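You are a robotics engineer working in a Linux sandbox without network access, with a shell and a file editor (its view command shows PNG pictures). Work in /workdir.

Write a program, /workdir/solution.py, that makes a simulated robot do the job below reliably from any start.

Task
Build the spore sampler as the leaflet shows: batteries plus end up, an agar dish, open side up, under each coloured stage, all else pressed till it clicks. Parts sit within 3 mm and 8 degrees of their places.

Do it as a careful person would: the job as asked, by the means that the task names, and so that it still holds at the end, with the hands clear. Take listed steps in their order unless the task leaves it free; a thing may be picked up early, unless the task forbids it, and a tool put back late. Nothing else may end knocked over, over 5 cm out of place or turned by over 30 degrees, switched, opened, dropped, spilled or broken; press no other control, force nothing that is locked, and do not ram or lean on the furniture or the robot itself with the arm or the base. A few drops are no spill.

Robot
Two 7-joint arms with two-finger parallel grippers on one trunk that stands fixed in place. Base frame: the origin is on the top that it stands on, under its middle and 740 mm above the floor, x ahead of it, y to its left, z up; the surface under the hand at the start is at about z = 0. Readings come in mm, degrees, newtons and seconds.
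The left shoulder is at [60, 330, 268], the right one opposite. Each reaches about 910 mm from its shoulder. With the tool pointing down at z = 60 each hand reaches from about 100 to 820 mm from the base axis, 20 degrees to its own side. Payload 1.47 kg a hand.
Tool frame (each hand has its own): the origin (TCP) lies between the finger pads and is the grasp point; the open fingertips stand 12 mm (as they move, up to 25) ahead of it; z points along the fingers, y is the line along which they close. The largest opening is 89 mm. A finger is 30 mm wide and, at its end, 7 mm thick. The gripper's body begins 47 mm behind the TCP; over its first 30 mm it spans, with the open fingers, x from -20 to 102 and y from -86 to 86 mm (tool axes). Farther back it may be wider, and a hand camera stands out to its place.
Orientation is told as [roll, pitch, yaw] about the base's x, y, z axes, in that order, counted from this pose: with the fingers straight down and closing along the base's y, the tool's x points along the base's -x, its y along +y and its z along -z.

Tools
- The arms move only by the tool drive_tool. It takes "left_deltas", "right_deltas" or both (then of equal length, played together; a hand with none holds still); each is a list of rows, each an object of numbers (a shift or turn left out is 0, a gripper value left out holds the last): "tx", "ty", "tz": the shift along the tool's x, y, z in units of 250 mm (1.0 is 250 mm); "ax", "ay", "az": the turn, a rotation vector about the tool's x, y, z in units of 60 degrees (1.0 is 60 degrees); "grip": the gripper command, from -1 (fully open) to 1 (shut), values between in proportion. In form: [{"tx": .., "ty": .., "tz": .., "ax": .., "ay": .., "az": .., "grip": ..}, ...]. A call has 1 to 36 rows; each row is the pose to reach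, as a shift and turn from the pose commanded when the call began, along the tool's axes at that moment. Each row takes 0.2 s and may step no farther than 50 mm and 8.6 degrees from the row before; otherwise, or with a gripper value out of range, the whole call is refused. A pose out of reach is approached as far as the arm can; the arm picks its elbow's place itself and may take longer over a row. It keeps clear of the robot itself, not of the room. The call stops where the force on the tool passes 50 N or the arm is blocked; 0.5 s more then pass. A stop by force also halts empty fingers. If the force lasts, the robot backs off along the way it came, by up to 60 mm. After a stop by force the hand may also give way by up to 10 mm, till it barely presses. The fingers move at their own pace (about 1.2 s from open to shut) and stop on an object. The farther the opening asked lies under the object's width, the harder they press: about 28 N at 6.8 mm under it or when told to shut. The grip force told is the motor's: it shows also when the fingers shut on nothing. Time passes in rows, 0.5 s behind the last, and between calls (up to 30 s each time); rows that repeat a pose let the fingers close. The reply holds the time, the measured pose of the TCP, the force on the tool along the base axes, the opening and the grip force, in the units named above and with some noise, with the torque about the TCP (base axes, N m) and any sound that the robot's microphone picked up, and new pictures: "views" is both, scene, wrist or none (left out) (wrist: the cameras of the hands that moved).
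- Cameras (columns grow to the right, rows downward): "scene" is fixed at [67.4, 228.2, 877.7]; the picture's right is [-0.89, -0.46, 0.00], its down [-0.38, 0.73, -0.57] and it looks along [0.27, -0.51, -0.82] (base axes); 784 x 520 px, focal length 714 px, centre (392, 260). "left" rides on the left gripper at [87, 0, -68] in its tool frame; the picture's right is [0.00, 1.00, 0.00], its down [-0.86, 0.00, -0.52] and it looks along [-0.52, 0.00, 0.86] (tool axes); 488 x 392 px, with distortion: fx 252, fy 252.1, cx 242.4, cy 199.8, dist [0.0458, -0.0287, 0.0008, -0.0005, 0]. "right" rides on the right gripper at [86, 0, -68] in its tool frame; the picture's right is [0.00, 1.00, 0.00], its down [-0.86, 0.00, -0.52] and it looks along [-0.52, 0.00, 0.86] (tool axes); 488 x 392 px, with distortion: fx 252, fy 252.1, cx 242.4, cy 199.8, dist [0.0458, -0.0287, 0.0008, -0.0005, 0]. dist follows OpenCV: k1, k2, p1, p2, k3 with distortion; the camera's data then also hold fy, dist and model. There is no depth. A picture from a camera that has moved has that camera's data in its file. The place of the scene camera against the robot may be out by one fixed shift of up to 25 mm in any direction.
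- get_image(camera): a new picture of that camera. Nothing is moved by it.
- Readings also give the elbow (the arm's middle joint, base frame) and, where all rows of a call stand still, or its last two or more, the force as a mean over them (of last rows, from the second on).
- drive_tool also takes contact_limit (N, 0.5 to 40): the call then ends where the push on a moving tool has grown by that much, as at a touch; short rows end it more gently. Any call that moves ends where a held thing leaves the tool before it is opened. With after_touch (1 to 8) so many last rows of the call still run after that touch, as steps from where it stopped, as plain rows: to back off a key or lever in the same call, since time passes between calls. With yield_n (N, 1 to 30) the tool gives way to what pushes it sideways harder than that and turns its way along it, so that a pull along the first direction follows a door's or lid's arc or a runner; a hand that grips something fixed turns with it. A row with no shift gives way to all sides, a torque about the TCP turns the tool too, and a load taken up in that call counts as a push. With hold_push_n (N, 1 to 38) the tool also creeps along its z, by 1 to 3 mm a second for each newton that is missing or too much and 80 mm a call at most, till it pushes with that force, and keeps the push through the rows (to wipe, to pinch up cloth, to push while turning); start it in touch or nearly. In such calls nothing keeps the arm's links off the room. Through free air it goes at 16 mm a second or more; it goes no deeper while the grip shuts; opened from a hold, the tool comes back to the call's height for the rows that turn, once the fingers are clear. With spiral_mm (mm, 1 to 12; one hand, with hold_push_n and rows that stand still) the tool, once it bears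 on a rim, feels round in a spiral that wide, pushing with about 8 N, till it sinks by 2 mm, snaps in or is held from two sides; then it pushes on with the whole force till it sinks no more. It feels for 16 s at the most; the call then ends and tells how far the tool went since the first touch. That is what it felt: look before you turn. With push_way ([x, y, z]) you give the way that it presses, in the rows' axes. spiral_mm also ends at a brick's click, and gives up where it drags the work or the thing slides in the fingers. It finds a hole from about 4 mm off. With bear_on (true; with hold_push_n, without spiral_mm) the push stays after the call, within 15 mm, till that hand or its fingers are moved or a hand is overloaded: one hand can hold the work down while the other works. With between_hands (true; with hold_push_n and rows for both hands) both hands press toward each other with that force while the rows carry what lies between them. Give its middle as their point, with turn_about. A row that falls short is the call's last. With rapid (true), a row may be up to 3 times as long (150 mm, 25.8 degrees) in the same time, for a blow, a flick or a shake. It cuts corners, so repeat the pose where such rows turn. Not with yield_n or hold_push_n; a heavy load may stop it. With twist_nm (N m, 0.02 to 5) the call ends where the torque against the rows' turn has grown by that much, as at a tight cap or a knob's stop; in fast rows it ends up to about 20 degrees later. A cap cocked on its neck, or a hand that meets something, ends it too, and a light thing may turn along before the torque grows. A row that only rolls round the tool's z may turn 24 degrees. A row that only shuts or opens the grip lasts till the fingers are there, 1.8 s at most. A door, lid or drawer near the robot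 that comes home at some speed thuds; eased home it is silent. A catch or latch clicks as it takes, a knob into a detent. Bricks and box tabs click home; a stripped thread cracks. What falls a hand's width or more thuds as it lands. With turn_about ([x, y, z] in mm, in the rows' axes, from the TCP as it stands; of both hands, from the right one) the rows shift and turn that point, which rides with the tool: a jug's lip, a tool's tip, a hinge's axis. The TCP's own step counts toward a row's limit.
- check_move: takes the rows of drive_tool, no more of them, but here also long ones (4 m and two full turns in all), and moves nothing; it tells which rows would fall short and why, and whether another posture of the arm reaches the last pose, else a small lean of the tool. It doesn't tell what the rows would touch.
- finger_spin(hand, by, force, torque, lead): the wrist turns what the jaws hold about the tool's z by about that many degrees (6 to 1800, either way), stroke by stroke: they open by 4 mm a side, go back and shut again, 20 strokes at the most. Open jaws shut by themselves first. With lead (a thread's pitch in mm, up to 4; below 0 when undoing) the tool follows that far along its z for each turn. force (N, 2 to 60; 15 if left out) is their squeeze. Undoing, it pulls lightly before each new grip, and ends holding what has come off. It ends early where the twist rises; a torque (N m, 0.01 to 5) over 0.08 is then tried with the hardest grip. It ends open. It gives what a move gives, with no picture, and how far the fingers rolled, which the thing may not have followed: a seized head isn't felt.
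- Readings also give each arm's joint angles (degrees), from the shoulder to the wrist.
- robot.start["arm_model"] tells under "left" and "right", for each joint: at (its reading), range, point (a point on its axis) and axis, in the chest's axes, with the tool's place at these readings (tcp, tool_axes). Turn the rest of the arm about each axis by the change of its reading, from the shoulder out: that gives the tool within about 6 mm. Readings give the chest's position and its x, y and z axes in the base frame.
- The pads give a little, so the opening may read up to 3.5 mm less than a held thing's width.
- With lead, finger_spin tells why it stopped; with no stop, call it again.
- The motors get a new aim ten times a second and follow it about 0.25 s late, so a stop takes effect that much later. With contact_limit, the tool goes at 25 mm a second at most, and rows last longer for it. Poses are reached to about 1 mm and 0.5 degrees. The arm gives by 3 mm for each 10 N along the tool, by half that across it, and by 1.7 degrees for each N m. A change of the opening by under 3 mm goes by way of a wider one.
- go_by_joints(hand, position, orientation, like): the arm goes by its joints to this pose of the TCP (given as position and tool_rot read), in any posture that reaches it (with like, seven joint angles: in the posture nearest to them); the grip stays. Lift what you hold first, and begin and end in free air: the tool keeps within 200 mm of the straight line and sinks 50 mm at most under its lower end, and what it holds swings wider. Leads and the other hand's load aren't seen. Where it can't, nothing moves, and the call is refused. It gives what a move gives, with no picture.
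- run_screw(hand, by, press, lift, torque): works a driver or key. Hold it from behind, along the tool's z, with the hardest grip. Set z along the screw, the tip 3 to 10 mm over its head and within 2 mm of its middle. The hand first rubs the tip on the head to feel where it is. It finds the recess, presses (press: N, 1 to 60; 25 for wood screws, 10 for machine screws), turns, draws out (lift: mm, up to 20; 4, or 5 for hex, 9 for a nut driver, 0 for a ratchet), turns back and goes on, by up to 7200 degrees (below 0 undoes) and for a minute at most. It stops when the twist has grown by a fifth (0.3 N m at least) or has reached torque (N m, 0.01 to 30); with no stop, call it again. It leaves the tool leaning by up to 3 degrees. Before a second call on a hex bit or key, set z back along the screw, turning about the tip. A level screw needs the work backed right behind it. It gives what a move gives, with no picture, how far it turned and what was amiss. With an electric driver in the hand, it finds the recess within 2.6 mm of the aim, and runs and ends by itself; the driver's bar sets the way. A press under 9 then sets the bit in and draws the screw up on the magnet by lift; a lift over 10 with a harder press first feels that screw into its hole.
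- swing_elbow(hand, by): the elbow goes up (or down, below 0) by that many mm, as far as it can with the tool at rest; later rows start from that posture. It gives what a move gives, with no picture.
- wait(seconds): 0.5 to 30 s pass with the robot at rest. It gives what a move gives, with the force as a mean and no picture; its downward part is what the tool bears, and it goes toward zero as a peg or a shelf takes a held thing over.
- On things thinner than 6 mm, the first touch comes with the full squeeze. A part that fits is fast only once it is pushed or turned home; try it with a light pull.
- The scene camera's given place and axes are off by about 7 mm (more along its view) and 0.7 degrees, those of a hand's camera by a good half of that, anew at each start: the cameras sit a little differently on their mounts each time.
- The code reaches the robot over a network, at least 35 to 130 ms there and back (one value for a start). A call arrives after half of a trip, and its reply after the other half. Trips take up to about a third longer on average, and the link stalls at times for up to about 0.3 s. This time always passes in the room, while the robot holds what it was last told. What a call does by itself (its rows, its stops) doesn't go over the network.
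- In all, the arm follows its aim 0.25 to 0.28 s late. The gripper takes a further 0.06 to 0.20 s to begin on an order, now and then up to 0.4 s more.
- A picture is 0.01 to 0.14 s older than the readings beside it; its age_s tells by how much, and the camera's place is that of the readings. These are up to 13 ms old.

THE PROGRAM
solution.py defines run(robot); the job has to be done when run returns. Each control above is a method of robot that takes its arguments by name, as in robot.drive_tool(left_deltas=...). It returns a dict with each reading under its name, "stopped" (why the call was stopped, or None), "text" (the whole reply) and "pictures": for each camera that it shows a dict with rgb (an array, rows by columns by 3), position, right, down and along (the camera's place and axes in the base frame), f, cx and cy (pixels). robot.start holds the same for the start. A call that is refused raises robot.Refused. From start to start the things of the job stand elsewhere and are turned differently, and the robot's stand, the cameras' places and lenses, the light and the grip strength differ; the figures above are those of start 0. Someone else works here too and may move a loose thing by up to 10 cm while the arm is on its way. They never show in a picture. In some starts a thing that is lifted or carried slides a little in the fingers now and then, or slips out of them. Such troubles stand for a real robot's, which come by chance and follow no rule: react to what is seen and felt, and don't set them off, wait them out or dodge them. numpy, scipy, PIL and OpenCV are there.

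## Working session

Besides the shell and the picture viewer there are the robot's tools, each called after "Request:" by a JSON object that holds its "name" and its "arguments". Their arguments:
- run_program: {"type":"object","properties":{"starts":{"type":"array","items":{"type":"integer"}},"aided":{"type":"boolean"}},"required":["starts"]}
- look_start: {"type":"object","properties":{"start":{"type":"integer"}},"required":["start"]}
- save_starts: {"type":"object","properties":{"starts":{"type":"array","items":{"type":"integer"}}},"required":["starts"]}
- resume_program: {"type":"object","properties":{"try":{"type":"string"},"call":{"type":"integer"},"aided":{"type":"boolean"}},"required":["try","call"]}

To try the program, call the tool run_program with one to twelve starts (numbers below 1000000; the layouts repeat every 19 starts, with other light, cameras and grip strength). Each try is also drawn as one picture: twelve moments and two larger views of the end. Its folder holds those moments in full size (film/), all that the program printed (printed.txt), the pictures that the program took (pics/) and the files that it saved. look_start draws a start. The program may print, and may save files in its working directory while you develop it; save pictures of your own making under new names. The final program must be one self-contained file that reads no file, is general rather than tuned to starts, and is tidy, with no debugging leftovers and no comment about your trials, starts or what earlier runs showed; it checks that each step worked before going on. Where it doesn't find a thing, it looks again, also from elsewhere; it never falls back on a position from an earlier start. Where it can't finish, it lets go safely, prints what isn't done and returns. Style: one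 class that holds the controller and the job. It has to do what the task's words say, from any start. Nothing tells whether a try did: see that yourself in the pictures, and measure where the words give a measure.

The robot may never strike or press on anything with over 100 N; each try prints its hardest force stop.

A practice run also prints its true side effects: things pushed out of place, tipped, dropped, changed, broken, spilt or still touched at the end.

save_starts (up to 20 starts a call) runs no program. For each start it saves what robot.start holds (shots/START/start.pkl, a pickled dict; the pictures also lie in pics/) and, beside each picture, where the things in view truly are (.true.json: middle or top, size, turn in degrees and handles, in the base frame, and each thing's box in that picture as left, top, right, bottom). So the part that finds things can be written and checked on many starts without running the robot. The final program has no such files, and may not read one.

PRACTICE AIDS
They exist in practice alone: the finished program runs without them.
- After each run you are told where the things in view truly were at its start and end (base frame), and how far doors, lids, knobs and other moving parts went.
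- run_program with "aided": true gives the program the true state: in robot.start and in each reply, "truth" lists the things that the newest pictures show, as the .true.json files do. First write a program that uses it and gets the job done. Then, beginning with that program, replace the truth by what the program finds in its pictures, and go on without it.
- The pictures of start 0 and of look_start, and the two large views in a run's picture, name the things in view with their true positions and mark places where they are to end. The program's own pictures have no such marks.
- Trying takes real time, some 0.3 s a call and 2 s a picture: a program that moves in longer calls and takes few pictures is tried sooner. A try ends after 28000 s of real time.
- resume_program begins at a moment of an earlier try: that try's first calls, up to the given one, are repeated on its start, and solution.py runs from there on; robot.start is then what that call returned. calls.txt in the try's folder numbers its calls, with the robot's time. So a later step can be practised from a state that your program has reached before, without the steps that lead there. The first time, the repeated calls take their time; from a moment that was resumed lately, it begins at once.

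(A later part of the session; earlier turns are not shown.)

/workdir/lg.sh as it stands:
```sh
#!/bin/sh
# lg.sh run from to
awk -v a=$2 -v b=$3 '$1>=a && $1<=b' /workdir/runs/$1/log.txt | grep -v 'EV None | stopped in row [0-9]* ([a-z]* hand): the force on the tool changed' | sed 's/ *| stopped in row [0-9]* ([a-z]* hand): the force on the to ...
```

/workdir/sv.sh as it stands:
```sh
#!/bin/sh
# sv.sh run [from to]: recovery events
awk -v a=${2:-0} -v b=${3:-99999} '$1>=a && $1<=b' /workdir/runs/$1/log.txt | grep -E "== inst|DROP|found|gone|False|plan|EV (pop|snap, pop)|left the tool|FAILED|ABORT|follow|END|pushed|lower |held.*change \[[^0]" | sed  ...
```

```bash
cd /workdir; ./sv.sh 030_start62 | awk 'NR<60' | cut -c1-120
```

```text
60 == install battery
60 plan battery [312 -251 9] tilt 0 left cost 11 lean 0/0 w 26 open 38 seat True cpu 3.7
73 DROP battery tilt 64 [298 179 143]
84 found [29 32] battery [274 125 58] tilt 167 l0.51 m0.77 ERR[-1 -0 -0] tilt168 cpu 3
84 plan battery [274 125 58] tilt 168 right cost 23 lean 135/34 w 26 open 38 seat False cpu 31.8
112 lower battery True from [-0 -0 41] to [0 0 1]
124 found [38 41] battery [545 -298 14] tilt 91 l0.55 m0.78 ERR[-1 -1 0] tilt90 cpu 14
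124 plan battery [545 -298 14] tilt 92 right cost 25 lean 60/33 w 26 open 38 seat False cpu 8.6
151 lower battery True from [0 -0 41] to [0 0 -3]
162 found [47 50] battery [478 -295 9] tilt 0 l0.54 m0.70 ERR[-0 -0 -0] tilt0 cpu 1
162 plan battery [478 -295 9] tilt 0 right cost 10 lean 0/0 w 26 open 38 seat True cpu 3.3
182 lower battery True from [0 -0 41] to [1 -0 0]
185 == install battery
193 found [57 60] battery [298 240 21] tilt 90 l0.51 m0.74 ERR[-1 -0 -0] tilt90 cpu 9
193 plan battery [298 240 21] tilt 90 right cost 21 lean 60/30 w 26 open 38 seat False cpu 11.7
210 held v64 battery [305 240 82] tilt 7 l0.33 m0.73 ERR[4 0 -6] tilt0 change [-0 0 8] 7 deg
220 lower battery True from [0 -0 41] to [-0 0 -2]
232 found [66 69] battery [291 237 9] tilt 0 l0.39 m0.80 ERR[-0 -0 -0] tilt0 cpu 17
232 plan battery [291 237 9] tilt 0 right cost 10 lean 0/0 w 26 open 38 seat True cpu 3.5
255 lower battery True from [0 -0 41] to [0 0 0]
258 == install cover
266 found [76 79] cover [156 -32 6] tilt 7 l0.46 m0.56 cpu 6
266 plan cover [156 -32 6] tilt 7 right cost 8 lean 0/7 w 43 open 55 seat True cpu 3.6
280 GO refused right [284 236 160] it found no way there; nothing moved
282 GO refused right [207 41 180] it found no way there; nothing moved
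284 GO refused right [207 41 220] it found no way there; nothing moved
288 DROP cover tilt 69 [268 239 154]
297 found [83 85] cover [340 228 31] tilt 179 l0.73 m0.84 cpu 7
305 found [86 89] cover [340 228 31] tilt 179 l0.74 m0.84 cpu 13
305 plan cover [340 228 31] tilt 179 left cost 32 lean 135/46 w 77 open 89 seat False cpu 14.0
313 gone [91] yellow stage [382 173 9] tilt 0 l0.60 m0.77 ERR[47 34 -0] tilt0
323 found [92 95] yellow stage [334 138 9] tilt 0 l0.64 m0.83 ERR[-0 -0 -0] tilt0 cpu 2
323 plan cover [339 228 31] tilt 179 left cost 30 lean 135/46 w 77 open 89 seat False cpu 14.0
337 held v99 cover [302 239 111] tilt 88 l0.68 m0.78 change [2 0 -3] 1 deg
347 lower cover True from [0 0 11] to [1 0 1]
358 found [101 104] cover [272 240 30] tilt 90 l0.50 m0.68 cpu 25
358 plan cover [272 240 30] tilt 90 left cost 23 lean 70/20 w 77 open 89 seat True cpu 2.2
389 held v112 cover [388 208 18] tilt 1 l0.26 m0.77 change [-0 -0 1] 1 deg
393 lower cover True from [-0 0 11] to [0 0 -0]
406 found [113 116] cover [388 211 31] tilt 179 l0.81 m0.92 cpu 14
406 plan cover [388 211 31] tilt 180 left cost 27 lean 135/45 w 77 open 89 seat False cpu 19.4
424 held v120 cover [304 239 112] tilt 93 l0.72 m0.84 change [2 0 -4] 3 deg
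434 lower cover True from [-0 -0 11] to [0 -0 1]
445 found [122 125] cover [270 239 30] tilt 90 l0.42 m0.66 cpu 60
445 plan cover [270 239 30] tilt 91 left cost 23 lean 70/21 w 77 open 89 seat True cpu 2.2
469 held v131 cover [327 -103 136] tilt 0 l0.28 m0.73 change [1 -0 -1] 0 deg
486 lower cover True from [0 0 10] to [1 0 1]
499 found [134 137] cover [388 209 31] tilt 179 l0.80 m0.90 cpu 15
499 plan cover [388 209 31] tilt 180 left cost 27 lean 135/45 w 77 open 89 seat False cpu 19.3
515 held v141 cover [304 239 112] tilt 93 l0.70 m0.69 change [3 0 -5] 3 deg
521 lower cover True from [-0 0 10] to [0 0 1]
532 found [143 146] cover [269 239 30] tilt 90 l0.47 m0.66 cpu 58
532 plan cover [269 239 30] tilt 90 left cost 23 lean 70/20 w 77 open 89 seat True cpu 2.0
571 lower cover True from [0 -0 11] to [-0 -0 -0]
584 found [155 158] cover [387 209 30] tilt 179 l0.80 m0.88 cpu 14
584 FAILED cover
587 END t 1222 net 0 pops 0
```

```bash
cd /workdir; sed -i 's/"== inst|DROP|found|gone|False|plan|EV (pop|snap, pop)|left the tool|FAILED|ABORT|follow|END|pushed|lower |held.\*change \\\[\[^0\]"/"DROP|found|gone|lower.*False|grip False|sits False|home.*False|travel False|plan|left the tool|FAILED|ABORT|follow|END"/' sv.sh; sed -i 's/| cut -c1-135/| sed "s\/ cost\/\/; s\/ open [0-9]*\/\/; s\/ ERR\\[[-0-9 ]*\\]\/ T\/; s\/Ttilt\/T\/; s\/ T tilt\/ T\/; s\/agar \/\/; s\/inlet \/\/; s\/dust \/\/; s\/flow \/\/; s\/ stage\/\/" | cut -c1-110/' sv.sh; cat sv.sh | tail -1 | cut -c1-250; ./sv.sh 030_start58 140; echo; ./sv.sh 030_start63 300
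```

```text
awk -v a=${2:-0} -v b=${3:-99999} '$1>=a && $1<=b' /workdir/runs/$1/log.txt | grep -E "DROP|found|gone|lower.*False|grip False|sits False|home.*False|travel False|plan|left the tool|FAILED|ABORT|follow|END" | sed 's/, / /g; s/  */ /g; s/battery cover
163 found [47 50] battery [446 -309 9] tilt 0 l0.57 m0.73 T0 cpu 2
163 plan battery [446 -309 9] tilt 0 right 11 lean 0/0 w 26 seat True cpu 3.4
187 plan battery [310 -34 9] tilt 0 right 11 lean 0/0 w 26 seat True cpu 3.1
218 found [63 66] cover [181 -419 8] tilt 9 l0.56 m0.62 cpu 5
218 plan cover [181 -419 8] tilt 9 right 18 lean 30/24 w 77 seat True cpu 5.7
233 DROP cover tilt 67 [296 -400 134]
244 found [70 73] cover [308 -366 30] tilt 178 l0.76 m0.85 cpu 9
244 plan cover [308 -366 30] tilt 178 right 45 lean 158/20 w 77 seat False cpu 56.0
248 gone [74] dish [177 -333 5] tilt 20 l0.61 m0.73 T18
256 found [75 78] dish [177 -333 5] tilt 17 l0.68 m0.83 T18 cpu 1
256 plan cover [308 -366 30] tilt 178 right 45 lean 158/20 w 77 seat False cpu 55.7
295 found [84 87] cover [476 -402 29] tilt 89 l0.67 m0.73 cpu 27
295 plan cover [476 -402 29] tilt 90 right 20 lean 45/45 w 77 seat True cpu 2.4
335 lower cover False from [0 0 12] to [-1 0 12]
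362 found [97 100] cover [487 -399 9] tilt 0 l0.61 m0.71 cpu 5
362 plan cover [487 -399 9] tilt 0 right 6 lean 0/0 w 43 seat True cpu 3.3
398 plan dish [483 -93 9] tilt 0 right 7 lean 0/0 w 39 seat True cpu 2.0
413 DROP dish tilt 69 [297 20 131]
424 found [109 112] dish [292 97 23] tilt 178 l0.75 m0.87 T180 cpu 4
424 plan dish [489 -202 9] tilt 0 right 8 lean 0/0 w 39 seat True cpu 2.0
459 found [119 122] purple [184 -135 7] tilt 16 l0.64 m0.83 T17 cpu 2
459 plan purple [184 -135 7] tilt 17 left 8 lean 15/2 w 56 seat True cpu 6.1
478 DROP purple tilt 52 [297 18 146]
489 found [126 129] purple [252 -48 36] tilt 179 l0.71 m0.77 T180 cpu 4
497 found [130 133] purple [252 -48 36] tilt 179 l0.76 m0.79 T180 cpu 4
497 plan purple [252 -48 36] tilt 180 left 19 lean 135/45 w 56 seat False cpu 12.0
502 gone [135] cap [366 49 9] tilt 0 l0.74 m0.86 T0
511 found [136 139] cap [366 49 9] tilt 0 l0.73 m0.89 T0 cpu 2
511 plan purple [252 -48 36] tilt 180 left 21 lean 135/45 w 56 seat False cpu 11.5
525 found [142 145] purple [252 -48 36] tilt 179 l0.77 m0.75 T180 cpu 4
525 plan purple [252 -48 36] tilt 180 left 21 lean 135/45 w 56 seat False cpu 11.9
535 travel False left [247 -48 124] -> [227 -248 123] cpu 1.1
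555 lower purple False from [0 -0 10] to [-1 -1 3]
558 GO refused left [296 26 220] it found no way there; nothing moved
559 GO refused left [305 14 180] it found no way there; nothing moved
560 GO refused left [305 14 220] it found no way there; nothing moved
562 GO refused left [305 14 180] it found no way there; nothing moved
564 GO refused left [305 14 220] it found no way there; nothing moved
564 travel False left [295 6 220] -> [296 26 115] cpu 0.6
586 found [153 156] purple [267 -70 36] tilt 89 l0.55 m0.57 T90 cpu 8
586 plan purple [267 -70 36] tilt 89 left 18 lean 45/44 w 56 seat True cpu 2.4
628 plan cone [196 -15 9] tilt 0 left 1 lean 0/0 w 20 seat True cpu 2.8
640 DROP cone tilt 53 [237 -250 158]
647 found [165 166] cone [307 -168 9] tilt 0 l0.68 m0.75 T0 cpu 1
655 found [167 170] cone [307 -168 9] tilt 0 l0.58 m0.72 T0 cpu 2
655 plan cone [307 -168 9] tilt 0 left 1 lean 0/0 w 20 seat True cpu 2.1
908 plan cap [366 49 9] tilt 0 left 3 lean 0/0 w 27 seat True cpu 1.8
921 DROP cap tilt 53 [266 -70 153]
932 found [180 183] cap [299 -95 9] tilt 0 l0.63 m0.82 T180 cpu 1
932 plan cap [299 -95 9] tilt 0 left 4 lean 0/0 w 27 seat True cpu 1.5
970 plan meter [372 -366 9] tilt 0 right 3 lean 0/0 w 19 seat True cpu 5.5
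985 DROP meter tilt 54 [325 -400 134]
996 found [192 195] meter [334 -377 17] tilt 90 l0.54 m0.86 T90 cpu 5
996 plan meter [334 -377 17] tilt 90 right 24 lean 88/8 w 19 seat True cpu 7.7
1001 gone [197] dish [177 -333 5] tilt 17 l0.68 m0.83 T17
1010 found [198 201] dish [174 -333 5] tilt 14 l0.70 m0.76 T17 cpu 1
1010 plan meter [334 -377 17] tilt 90 right 23 lean 88/2 w 19 seat True cpu 7.8
1052 END t 1707 net 3 pops 2

305 EV None | LEFT TOOL w 5.1
314 found [95 98] cover [387 -320 29] tilt 89 l0.51 m0.73 cpu 31
314 plan cover [387 -320 29] tilt 89 right 23 lean 60/29 w 77 seat True cpu 1.7
359 found [105 108] cover [447 -331 30] tilt 90 l0.47 m0.70 cpu 124
359 plan cover [447 -331 30] tilt 91 right 22 lean 60/31 w 77 seat True cpu 1.9
400 found [115 118] cover [450 -321 30] tilt 90 l0.42 m0.66 cpu 143
400 plan cover [450 -321 30] tilt 90 right 23 lean 60/30 w 77 seat True cpu 1.9
453 found [127 130] cover [446 -340 30] tilt 179 l0.79 m0.89 cpu 14
453 plan cover [446 -340 30] tilt 179 right 35 lean 135/46 w 77 seat False cpu 12.6
460 gone [132] dish [484 -182 9] tilt 0 l0.77 m0.81 T0
469 found [133 136] dish [484 -182 9] tilt 0 l0.79 m0.91 T0 cpu 2
469 plan cover [446 -340 30] tilt 179 right 35 lean 135/46 w 77 seat False cpu 12.0
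510 found [142 145] cover [442 -311 31] tilt 90 l0.54 m0.65 cpu 35
510 plan cover [442 -311 31] tilt 91 right 41 lean 88/3 w 77 seat True cpu 1.9
541 plan dish [484 -182 9] tilt 0 right 7 lean 0/0 w 39 seat True cpu 1.8
557 DROP dish tilt 54 [447 -311 156]
568 found [154 157] dish [445 -292 9] tilt 0 l0.68 m0.90 T0 cpu 2
568 plan dish [445 -292 9] tilt 0 right 7 lean 0/0 w 39 seat True cpu 2.7
593 plan purple [279 -202 9] tilt 0 left 7 lean 0/0 w 56 seat True cpu 2.1
612 DROP purple tilt 69 [297 -9 152]
624 gone [167 168 169 170] cap [380 93 9] tilt 0 l0.69 m0.96 T0
624 found [167 170] purple [355 69 44] tilt 135 l0.66 m0.59 T135 cpu 23
624 found [167 170] cap [377 94 11] tilt 14 l0.42 m0.59 T0 cpu 23
632 found [171 174] purple [355 69 44] tilt 136 l0.59 m0.50 T135 cpu 7
632 plan purple [355 69 44] tilt 136 left 14 lean 120/17 w 56 seat False cpu 13.7
663 found [180 183] purple [237 -9 36] tilt 89 l0.55 m0.59 T90 cpu 5
663 plan purple [237 -9 36] tilt 89 left 17 lean 45/45 w 56 seat True cpu 2.6
716 found [194 197] purple [235 -41 9] tilt 0 l0.63 m0.75 T0 cpu 2
716 plan purple [235 -41 9] tilt 0 left 5 lean 0/0 w 56 seat True cpu 2.2
757 found [203 205] cone [167 -210 5] tilt 10 l0.54 m0.62 T11 cpu 1
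757 plan cone [167 -210 5] tilt 11 left 2 lean 0/11 w 20 seat True cpu 6.2
760 GO refused left [157 -210 137] it found no way there; nothing moved
762 GO refused left [157 -210 140] it found no way there; nothing moved
765 GO refused left [157 -210 180] it found no way there; nothing moved
765 travel False left [143 -61 180] -> [157 -210 137] cpu 0.7
765 plan cone [167 -210 5] tilt 11 left 4 lean 15/4 w 20 seat True cpu 6.3
778 EV None | LEFT TOOL w 0.0
778 travel False left [161 -209 217] -> [329 -68 172] cpu 0.4
792 found [209 212] cone [95 -210 0] tilt 0 l0.49 m0.87 T0 cpu 1
797 found [213 214] cone [95 -210 0] tilt 0 l0.63 m0.76 T0 cpu 1
797 plan cone [95 -210 0] tilt 0 left 6 lean 15/15 w 20 seat True cpu 2.4
1034 ABORT
```

```bash
cd /workdir; ./lg.sh 030_start58 655 800 | grep -v "sight v\|gripped\|held v\|load" | cut -c1-200 | head -30; echo; ./lg.sh 030_start63 797 900 | grep -v "sight v\|gripped\|held v\|load" | head -14; awk '$1>=680 && $1<=735' runs/030_start58/log.txt | grep press | cut -c1-420
```

```text
655 1189s found [167 170] inlet cone [307.9 -168.6 9.0] tilt 0.0 like 0.58 match 0.72 ERR[-1.1 0.4 0.0] tilt0 cpu 2
655 1189s seek done {}
655 1189s plan inlet cone [307.9 -168.6 9.0] tilt 0 left cost 1.3 lean 0/0 w 20 open 32 seat True cpu 2.1
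665 1203s grip True w 19.5 at [307.7 -168.8 62.0]
676 1215s lower inlet cone True from [0.1 -0.4 10.1] to [0.0 0.4 5.0] F [-1.1 0.1 -0.5] un 1
695 1233s press 7 r564 b-54 0.1(0.1,0.0)1(0.2,-0.0) 0.1(0.2,-0.0)4(-0.7,0.1) 0.0(0.1,-0.1)4(0.4,0.7) 0.0(-0.1,-0.1)6(1.1,0.7) 0.0(-0.1,-0.1)6(-0.5,1.4) 0.0(0.0,
712 1248s press 10 r564 b-54 -0.1(0.6,-0.1)3(-0.9,0.5) -0.1(0.5,0.0)4(0.2,0.4) -0.2(0.4,-0.0)5(0.3,0.7) -0.2(0.4,-0.0)7(-0.4,-0.5) -0.2(0.4,-0.1)8(-1.6,0.8) -0.
731 1265s press 14 r564 b-54 2.2(0.2,-0.0)1(1.2,0.3) 0.1(0.5,-0.2)2(1.7,-0.2) 0.1(0.3,-0.1)4(2.2,-0.1) 0.0(0.1,-0.1)4(2.2,-0.4) 0.0(0.0,0.0)6(1.5,-0.6) 0.0(0.0,
752 1283s press 20 r563 b-54 4.0(0.4,-0.2)1(0.9,-0.4) 0.1(0.2,0.4)3(1.0,-1.1) 0.0(0.2,0.2)4(0.4,-0.6) 0.0(0.1,0.3)6(0.9,-0.2) 0.0(0.1,0.3)8(-1.1,-1.3) 0.0(0.2,0
752 1283s home inlet cone True un 1
754 1285s sits True v176 inlet cone [392.0 -125.0 77.4] tilt 0.5 like 0.56 match 0.80 ERR[-0.8 -0.2 0.4] tilt0 off [-0.4 -0.1 0.3]
767 1305s press 8 r563 b-54 25.6(0.0,0.0)2(-1.5,-0.2) 25.6(0.0,0.0)3(-1.8,-0.3) 25.6(0.0,0.0)5(-1.2,-1.5) 25.5(0.0,0.0)5(-1.7,-0.8) 25.5(0.1,-0.1)8(-3.2,-0.3) 2
769 1308s pushed purple stage left lean 0 un 1
784 1328s press 8 r564 b-54 54.1(0.0,0.0)2(-1.4,0.6) 54.0(0.1,-0.1)4(-1.4,0.5) 54.1(-0.1,-0.0)4(0.5,0.7) 54.0(-0.1,-0.1)5(0.8,0.5) 54.0(0.0,0.0)7(-0.5,0.3) 54.0
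786 1332s pushed inlet cone left lean 0 un 1

797 1523s found [213 214] inlet cone [95.5 -210.1 0.0] tilt 0.0 like 0.63 match 0.76 ERR[-0.5 -0.1 0.0] tilt0 cpu 1
797 1523s seek done {}
797 1523s plan inlet cone [95.5 -210.1 0.0] tilt 0 left cost 6.2 lean 15/15 w 20 open 32 seat True cpu 2.4
808 1538s grip True w 19.2 at [97.8 -210.5 54.0]
824 1556s lower inlet cone True from [0.9 -0.7 10.4] to [0.0 0.2 5.1] F [0.5 -0.3 -1.1] un 1
842 1574s press 7 r565 b-55 6.0(-0.1,-0.2)1(-0.7,-0.1) 3.6(0.4,-0.3)3(-1.0,0.6) 3.6(-0.1,-0.4)3(0.4,-0.5) 3.5(-0.0,-0.4)4(-0.4,0.1) 3.5(-0.1,-0.4)6(0.5,0.7) 3.5
859 1588s press 10 r566 b-55 3.5(-0.0,0.1)1(-1.4,0.0) 3.4(-0.0,0.1)4(-1.0,0.5) 3.3(-0.2,0.3)4(-1.0,0.7) 3.3(-0.1,0.2)6(-1.3,-0.4) 3.3(-0.0,0.3)8(-1.7,-0.0) 3.3(
877 1604s press 14 r566 b-55 6.2(-0.1,-0.1)1(0.0,0.6) 3.7(-0.0,0.1)2(0.2,0.2) 3.6(-0.6,0.0)3(2.3,0.6) 3.6(-0.3,0.1)4(1.0,0.6) 3.6(-0.4,0.1)6(1.2,2.0) 3.6(-0.4,0
898 1623s press 20 r566 b-55 8.4(0.1,0.1)2(1.0,-0.3) 6.1(0.1,-0.1)1(1.0,0.7) 4.7(-1.1,-0.2)1(0.9,0.4) 3.3(0.1,0.0)2(1.1,-0.0) 3.3(-0.4,0.0)2(1.6,0.5) 3.2(-0.2,0
898 1623s home inlet cone True un 1
900 1624s sits True v220 inlet cone [392.3 -125.5 76.7] tilt 0.7 like 0.60 match 0.76 ERR[-0.5 -0.3 -0.3] tilt0 off [-0.2 0.3 -0.1]
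695 1233s   press 7 r564 b-54 0.1(0.1,0.0)1(0.2,-0.0) 0.1(0.2,-0.0)4(-0.7,0.1) 0.0(0.1,-0.1)4(0.4,0.7) 0.0(-0.1,-0.1)6(1.1,0.7) 0.0(-0.1,-0.1)6(-0.5,1.4) 0.0(0.0,0.0)8(-1.4,-1.4) 0.0(0.1,-0.1)9(-1.8,-0.1) un 1
712 1248s   press 10 r564 b-54 -0.1(0.6,-0.1)3(-0.9,0.5) -0.1(0.5,0.0)4(0.2,0.4) -0.2(0.4,-0.0)5(0.3,0.7) -0.2(0.4,-0.0)7(-0.4,-0.5) -0.2(0.4,-0.1)8(-1.6,0.8) -0.2(0.4,-0.0)10(-0.9,0.0) -0.2(0.4,-0.0)12(-0.7,-0.1) -0.2(0.4,-0.0)12(-0.6,0.3) -0.1(0.3,0.2)2(-1.9,0.6) un 1
731 1265s   press 14 r564 b-54 2.2(0.2,-0.0)1(1.2,0.3) 0.1(0.5,-0.2)2(1.7,-0.2) 0.1(0.3,-0.1)4(2.2,-0.1) 0.0(0.1,-0.1)4(2.2,-0.4) 0.0(0.0,0.0)6(1.5,-0.6) 0.0(0.0,0.0)8(1.3,0.2) 0.0(0.0,0.0)9(-0.3,0.1) 0.0(0.1,-0.1)10(-1.6,0.3) 0.0(0.0,0.0)12(0.2,-0.4) 0.0(0.0,0.0)14(-0.3,-1.0) 0.0(0.0,0.0)16(-1.3,0.4) 0.0(0.0,0.0)16(-0.7,0.4) 0.1(-0.2,0.3)1(-0.1,-0.5) un 1
```

```bash
cd /workdir; sed -i 's/| sed .s\/, \/ \/g/| grep -v "GO refused" | sed '"'"'s\/, \/ \/g/' sv.sh; ./sv.sh 030_start64 117 | awk 'NR<=34'; echo; ./sv.sh 030_start65 180 | awk '!(/plan cone/ && c++>3) && !(/found.*cone/ && d++>4)'
```

```text
126 found [38 41] battery [234 -1 22] tilt 91 l0.52 m0.86 T90 cpu 19
126 plan battery [234 -1 22] tilt 91 left 24 lean 60/31 w 26 seat False cpu 10.2
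140 found [44 47] battery [353 169 20] tilt 64 l0.33 m0.41 T90 cpu 14
148 found [48 51] battery [234 -2 20] tilt 89 l0.58 m0.86 T90 cpu 22
156 found [52 55] battery [354 167 18] tilt 60 l0.35 m0.54 T90 cpu 14
164 found [56 59] battery [234 -2 20] tilt 89 l0.60 m0.86 T90 cpu 22
172 found [60 63] battery [354 161 20] tilt 90 l0.35 m0.70 T90 cpu 15
180 found [64 67] battery [235 -0 22] tilt 89 l0.55 m0.85 T90 cpu 23
246 plan battery [414 -165 9] tilt 0 left 11 lean 0/0 w 26 seat True cpu 3.3
260 EV None | LEFT TOOL w 0.1
261 EV None | LEFT TOOL w 0.1
270 found [103 106] battery [415 -165 9] tilt 0 l0.47 m0.85 T0 cpu 14
329 plan battery [415 -165 9] tilt 0 left 11 lean 0/0 w 26 seat True cpu 3.9
366 found [141 144] battery [235 -1 22] tilt 90 l0.53 m0.85 T90 cpu 26
374 found [145 148] battery [234 -1 22] tilt 90 l0.49 m0.86 T90 cpu 24
374 plan battery [234 -1 22] tilt 91 left 22 lean 45/46 w 26 seat False cpu 11.7
411 found [154 157] battery [240 -1 9] tilt 0 l0.52 m0.81 T0 cpu 2
411 plan battery [240 -1 9] tilt 0 left 11 lean 0/0 w 26 seat True cpu 3.2
450 found [164 167] cover [165 100 5] tilt 7 l0.68 m0.76 T8 cpu 7
450 plan cover [165 100 5] tilt 8 right 8 lean 0/8 w 43 seat True cpu 3.7
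464 plan cover [165 100 5] tilt 8 right 10 lean 0/8 w 43 seat True cpu 4.2
481 DROP cover tilt 52 [359 -120 153]
492 found [173 176] cover [419 -163 30] tilt 179 l0.65 m0.77 T180 cpu 10
500 found [177 180] cover [419 -163 30] tilt 179 l0.66 m0.80 T180 cpu 13
500 plan cover [419 -163 30] tilt 180 left 20 lean 150/30 w 77 seat False cpu 17.0
544 found [186 189] cover [400 37 80] tilt 169 l0.50 m0.91 T90 cpu 66
666 ABORT

189 DROP cover tilt 53 [358 -550 134]
200 found [56 59] cover [350 -603 8] tilt 10 l0.66 m0.75 cpu 3
200 plan cover [350 -603 8] tilt 11 right 9 lean 0/11 w 77 seat True cpu 5.6
232 plan dish [485 -278 9] tilt 0 right 7 lean 0/0 w 39 seat True cpu 1.8
247 DROP dish tilt 62 [387 -520 159]
258 found [68 71] dish [428 -569 9] tilt 0 l0.78 m0.87 T0 cpu 1
258 plan dish [477 -352 9] tilt 0 right 8 lean 0/0 w 39 seat True cpu 1.8
283 plan purple [402 -97 9] tilt 0 right 5 lean 0/0 w 56 seat True cpu 2.1
298 DROP purple tilt 62 [327 -549 136]
309 found [81 84] purple [261 -566 35] tilt 179 l0.68 m0.69 T180 cpu 3
317 found [85 88] purple [261 -566 35] tilt 179 l0.70 m0.74 T180 cpu 3
317 plan purple [261 -566 35] tilt 180 right 14 lean 150/30 w 56 seat False cpu 11.3
353 found [94 97] purple [263 -538 36] tilt 89 l0.59 m0.63 T90 cpu 5
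353 plan purple [263 -538 36] tilt 89 right 15 lean 30/61 w 56 seat True cpu 3.3
394 plan cone [196 -133 9] tilt 0 left 5 lean 0/0 w 20 seat True cpu 2.6
410 DROP cone tilt 47 [237 -130 156]
451 found [110 123] cone [397 -140 39] tilt 124 l0.45 m0.69 T124 cpu 27
459 found [124 127] cone [397 -140 38] tilt 123 l0.41 m0.63 T124 cpu 33
459 plan cone [397 -140 38] tilt 123 right 22 lean 135/36 w 56 seat False cpu 11.2
477 travel False right [409 -135 180] -> [401 -99 124] cpu 0.5
498 found [133 136] cone [418 -84 38] tilt 123 l0.53 m0.61 T124 cpu 7
498 plan cone [418 -84 38] tilt 123 right 19 lean 120/3 w 56 seat False cpu 14.7
534 found [142 145] cone [439 -70 38] tilt 123 l0.42 m0.57 T124 cpu 25
534 plan cone [439 -70 38] tilt 123 right 21 lean 120/7 w 56 seat False cpu 14.0
548 found [148 151] cone [653 -73 29] tilt 98 l0.34 m0.31 T124 cpu 32
758 FAILED cone
762 END t 1629 net 2 pops 0
```

```bash
cd /workdir; ./sv.sh 030_start66 90 | awk 'NR<=30'; echo; ./sv.sh 030_start67 84 | awk 'NR<=32'; echo;  ./sv.sh 030_start68 184 | grep -v "plan.*tilt 0 .*True"; 
```

```text
90 found [29 32] battery [308 -317 21] tilt 90 l0.52 m0.79 T90 cpu 16
90 plan battery [104 -110 0] tilt 0 left 12 lean 0/0 w 26 seat True cpu 3.5
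122 plan battery [308 -317 21] tilt 90 left 27 lean 70/20 w 26 seat False cpu 5.9
160 found [44 47] battery [239 -349 9] tilt 0 l0.41 m0.67 T0 cpu 1
160 plan battery [239 -349 9] tilt 0 left 15 lean 15/15 w 26 seat True cpu 4.0
191 plan cover [259 -145 9] tilt 0 left 10 lean 0/0 w 43 seat True cpu 2.0
210 found [56 59] cover [260 -146 9] tilt 0 l0.57 m0.70 cpu 6
210 plan cover [260 -146 9] tilt 0 left 11 lean 15/15 w 43 seat True cpu 2.0
226 DROP cover tilt 75 [389 -260 151]
241 found [63 66] cover [441 -219 31] tilt 179 l0.68 m0.85 cpu 13
241 plan cover [441 -219 31] tilt 180 right 21 lean 135/45 w 77 seat False cpu 8.3
269 lower cover False from [0 0 11] to [1 0 7]
288 lower cover False from [0 0 11] to [-0 0 3]
309 lower cover False from [0 -0 11] to [0 -0 3]
328 lower cover False from [-0 -0 11] to [0 -1 3]
517 found [148 161] cover [298 -352 31] tilt 90 l0.30 m0.55 cpu 66
585 found [180 193] cover [298 -351 30] tilt 91 l0.32 m0.62 cpu 74
651 FAILED cover
653 END t 1665 net 0 pops 0

94 found [29 32] battery [342 -45 21] tilt 90 l0.57 m0.67 T90 cpu 15
94 plan battery [342 -45 21] tilt 90 left 23 lean 90/30 w 50 seat False cpu 20.6
116 plan battery [393 -459 9] tilt 0 right 13 lean 0/0 w 26 seat True cpu 4.5
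154 found [44 47] battery [297 42 21] tilt 90 l0.55 m0.81 T90 cpu 16
154 plan battery [297 42 21] tilt 90 right 21 lean 60/30 w 26 seat False cpu 13.1
193 found [53 56] battery [296 31 9] tilt 0 l0.47 m0.84 T0 cpu 1
193 plan battery [296 31 9] tilt 0 right 11 lean 0/0 w 26 seat True cpu 3.2
221 plan cover [372 -373 9] tilt 0 right 7 lean 0/0 w 43 seat True cpu 2.7
237 DROP cover tilt 70 [358 -419 145]
248 found [66 69] cover [347 -396 47] tilt 89 l0.44 m0.62 cpu 86
248 plan cover [347 -396 47] tilt 90 right 19 lean 45/45 w 43 seat True cpu 2.5
287 found [76 79] cover [353 -354 30] tilt 180 l0.79 m0.88 T180 cpu 13
287 plan cover [353 -354 30] tilt 180 right 22 lean 150/30 w 77 seat False cpu 10.9
321 found [85 88] cover [357 -365 29] tilt 89 l0.56 m0.63 T90 cpu 30
321 plan cover [357 -365 29] tilt 90 right 22 lean 60/30 w 77 seat True cpu 1.5
366 lower cover False from [0 0 11] to [0 0 10]
385 lower cover False from [-0 -0 11] to [-0 -1 10]
406 lower cover False from [0 -0 11] to [1 -1 10]
423 lower cover False from [-0 -0 11] to [-0 0 10]
456 found [108 111] cover [417 -448 30] tilt 179 l0.77 m0.85 cpu 14
456 plan cover [417 -448 30] tilt 180 right 27 lean 135/45 w 77 seat False cpu 16.6
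489 found [117 120] cover [348 -450 30] tilt 88 l0.45 m0.75 T90 cpu 90
489 plan cover [348 -450 30] tilt 89 right 22 lean 45/44 w 77 seat True cpu 2.5
625 found [172 185] cover [349 -450 30] tilt 89 l0.32 m0.69 T90 cpu 68
633 found [186 189] cover [348 -450 30] tilt 90 l0.53 m0.69 cpu 58
633 plan cover [348 -450 30] tilt 90 right 23 lean 60/30 w 77 seat True cpu 2.3
705 found [210 223] cover [469 276 21] tilt 85 l0.36 m0.31 T90 cpu 71
715 found [224 227] cover [750 260 7] tilt 27 l0.39 m0.55 T90 cpu 44
721 found [228 230] cover [693 84 21] tilt 174 l0.40 m0.50 T90 cpu 20
731 ABORT

192 found [54 57] cover [265 -434 4] tilt 6 l0.65 m0.78 cpu 4
192 plan cover [265 -434 4] tilt 6 right 10 lean 0/6 w 43 seat True cpu 5.1
206 DROP cover tilt 59 [448 -262 138]
217 found [61 64] cover [464 -229 9] tilt 0 l0.62 m0.66 cpu 5
260 DROP dish tilt 70 [267 -171 133]
263 travel False right [245 -165 181] -> [292 -141 157] cpu 0.8
263 travel False right [245 -165 181] -> [314 -102 136] cpu 1.0
271 found [73 76] dish [266 -183 9] tilt 0 l0.79 m0.88 T0 cpu 2
311 DROP purple tilt 53 [388 99 155]
322 found [86 89] purple [427 54 35] tilt 179 l0.70 m0.67 T180 cpu 3
322 plan purple [427 54 35] tilt 179 right 14 lean 150/30 w 56 seat False cpu 12.2
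353 found [95 98] purple [446 92 36] tilt 90 l0.54 m0.62 T90 cpu 5
353 plan purple [446 92 36] tilt 90 right 18 lean 60/30 w 56 seat True cpu 2.8
394 found [104 106] cone [184 163 6] tilt 16 l0.56 m0.76 T16 cpu 1
394 plan cone [184 163 6] tilt 16 right 2 lean 0/16 w 20 seat True cpu 5.9
404 travel False right [168 163 137] -> [268 68 161] cpu 0.9
409 DROP cone tilt 49 [388 99 133]
420 found [110 113] cone [446 48 9] tilt 0 l0.64 m0.83 T0 cpu 2
428 found [114 117] cone [445 48 9] tilt 0 l0.57 m0.68 T0 cpu 2
676 DROP cap tilt 58 [267 8 156]
687 found [127 130] cap [372 60 9] tilt 0 l0.76 m0.95 T0 cpu 1
695 found [131 134] cap [372 61 9] tilt 0 l0.75 m0.86 T0 cpu 1
762 DROP meter tilt 58 [297 38 130]
773 found [143 146] meter [298 84 17] tilt 90 l0.49 m0.82 T90 cpu 21
773 plan meter [298 84 17] tilt 90 left 21 lean 88/2 w 19 seat True cpu 12.1
812 END t 1219 net 4 pops 1
```

```bash
cd /workdir; ./sv.sh 030_start69 200 | grep -v "plan.*tilt 0 .*True" | awk 'NR<=42'; echo; ./sv.sh 030_start70 200 | grep -v "plan.*tilt 0 .*True"
```

```text
235 DROP cover tilt 64 [268 -400 149]
246 found [65 68] cover [260 -473 9] tilt 0 l0.76 m0.81 cpu 5
254 found [69 72] cover [260 -473 31] tilt 179 l0.76 m0.84 T180 cpu 10
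254 plan cover [260 -473 31] tilt 179 right 21 lean 150/30 w 77 seat False cpu 15.4
291 found [78 81] cover [238 -461 30] tilt 90 l0.45 m0.69 cpu 60
291 plan cover [238 -461 30] tilt 90 right 28 lean 30/60 w 77 seat True cpu 2.1
325 lower cover False from [-0 -0 10] to [-0 -0 7]
344 lower cover False from [-0 -1 11] to [0 2 7]
361 lower cover False from [0 0 10] to [0 -0 7]
385 found [93 96] cover [369 -551 9] tilt 0 l0.65 m0.70 T0 cpu 5
434 DROP dish tilt 48 [297 -11 136]
445 found [105 108] dish [303 -13 9] tilt 0 l0.77 m0.91 T0 cpu 2
492 travel False right [239 27 220] -> [291 -149 148] cpu 0.5
493 DROP purple tilt 60 [418 -521 147]
504 found [118 121] purple [423 -593 35] tilt 178 l0.65 m0.74 T180 cpu 3
512 found [122 125] purple [424 -593 35] tilt 178 l0.66 m0.70 T180 cpu 3
512 plan purple [424 -593 35] tilt 179 right 15 lean 135/46 w 56 seat False cpu 12.2
551 found [131 134] purple [419 -517 36] tilt 88 l0.59 m0.67 T90 cpu 6
551 plan purple [419 -517 36] tilt 89 right 17 lean 30/61 w 56 seat True cpu 3.3
607 DROP cone tilt 70 [267 -160 131]
618 found [143 146] cone [302 -134 38] tilt 123 l0.33 m0.59 T124 cpu 40
618 plan cone [302 -134 38] tilt 123 left 36 lean 88/35 w 56 seat True cpu 4.7
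639 travel False left [229 -32 140] -> [379 -267 175] cpu 1.1
661 found [152 155] cone [250 -101 39] tilt 123 l0.34 m0.58 T124 cpu 37
661 plan cone [250 -101 39] tilt 124 left 18 lean 120/4 w 56 seat False cpu 13.8
696 found [161 164] cone [250 -101 39] tilt 123 l0.38 m0.59 T124 cpu 37
696 plan cone [250 -101 39] tilt 124 left 18 lean 120/4 w 56 seat False cpu 13.6
730 found [170 173] cone [250 -101 39] tilt 123 l0.40 m0.61 T124 cpu 33
730 plan cone [250 -101 39] tilt 124 left 18 lean 120/4 w 56 seat False cpu 14.4
812 found [208 211] cone [515 -353 30] tilt 60 l0.38 m0.43 T124 cpu 28
849 found [216 229] cone [250 -100 38] tilt 122 l0.33 m0.60 T124 cpu 42
857 found [230 233] cone [250 -101 39] tilt 123 l0.32 m0.57 T124 cpu 36
857 plan cone [250 -101 39] tilt 124 left 18 lean 120/4 w 56 seat False cpu 13.4
874 ABORT

208 found [60 63] battery [237 98 9] tilt 0 l0.52 m0.76 T0 cpu 2
283 DROP cover tilt 71 [358 -349 158]
294 found [79 82] cover [309 -397 30] tilt 90 l0.46 m0.71 cpu 41
294 plan cover [309 -397 30] tilt 90 left 19 lean 79/11 w 77 seat False cpu 11.0
297 travel False left [-38 760 380] -> [294 -382 120] cpu 1.5
297 plan cover [309 -397 30] tilt 90 left 21 lean 79/11 w 77 seat False cpu 10.9
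298 travel False left [-38 760 381] -> [294 -382 120] cpu 1.4
298 plan cover [309 -397 30] tilt 90 None cpu 8.3
307 found [83 86] cover [309 -398 29] tilt 90 l0.55 m0.76 cpu 16
307 plan cover [309 -398 29] tilt 90 right 44 lean 88/2 w 77 seat True cpu 2.0
363 DROP dish tilt 51 [477 -350 146]
374 found [95 98] dish [401 -323 23] tilt 179 l0.77 m0.85 T180 cpu 3
414 DROP purple tilt 63 [356 -199 144]
425 found [108 111] purple [438 -210 35] tilt 179 l0.69 m0.77 T180 cpu 4
433 found [112 115] purple [438 -210 35] tilt 179 l0.68 m0.74 T180 cpu 4
433 plan purple [438 -210 35] tilt 179 right 15 lean 135/46 w 56 seat False cpu 11.7
475 found [121 124] purple [448 -219 37] tilt 90 l0.60 m0.67 T90 cpu 7
475 plan purple [448 -219 37] tilt 90 right 22 lean 60/34 w 56 seat True cpu 2.2
534 DROP cone tilt 56 [447 -229 132]
545 found [133 136] cone [454 -260 9] tilt 0 l0.48 m0.80 T0 cpu 2
810 DROP cap tilt 54 [237 70 134]
821 found [146 149] cap [223 61 9] tilt 0 l0.77 m0.94 T0 cpu 1
888 DROP meter tilt 62 [326 12 147]
899 found [158 161] meter [519 -127 10] tilt 36 l0.35 m0.70 T90 cpu 31
936 found [166 179] meter [473 -117 59] tilt 84 l0.31 m0.46 T90 cpu 30
944 found [180 183] meter [478 -91 63] tilt 87 l0.31 m0.33 T90 cpu 41
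944 plan meter [478 -91 63] tilt 87 None cpu 25.1
952 found [184 187] meter [330 26 17] tilt 90 l0.38 m0.82 T90 cpu 50
991 ABORT
```

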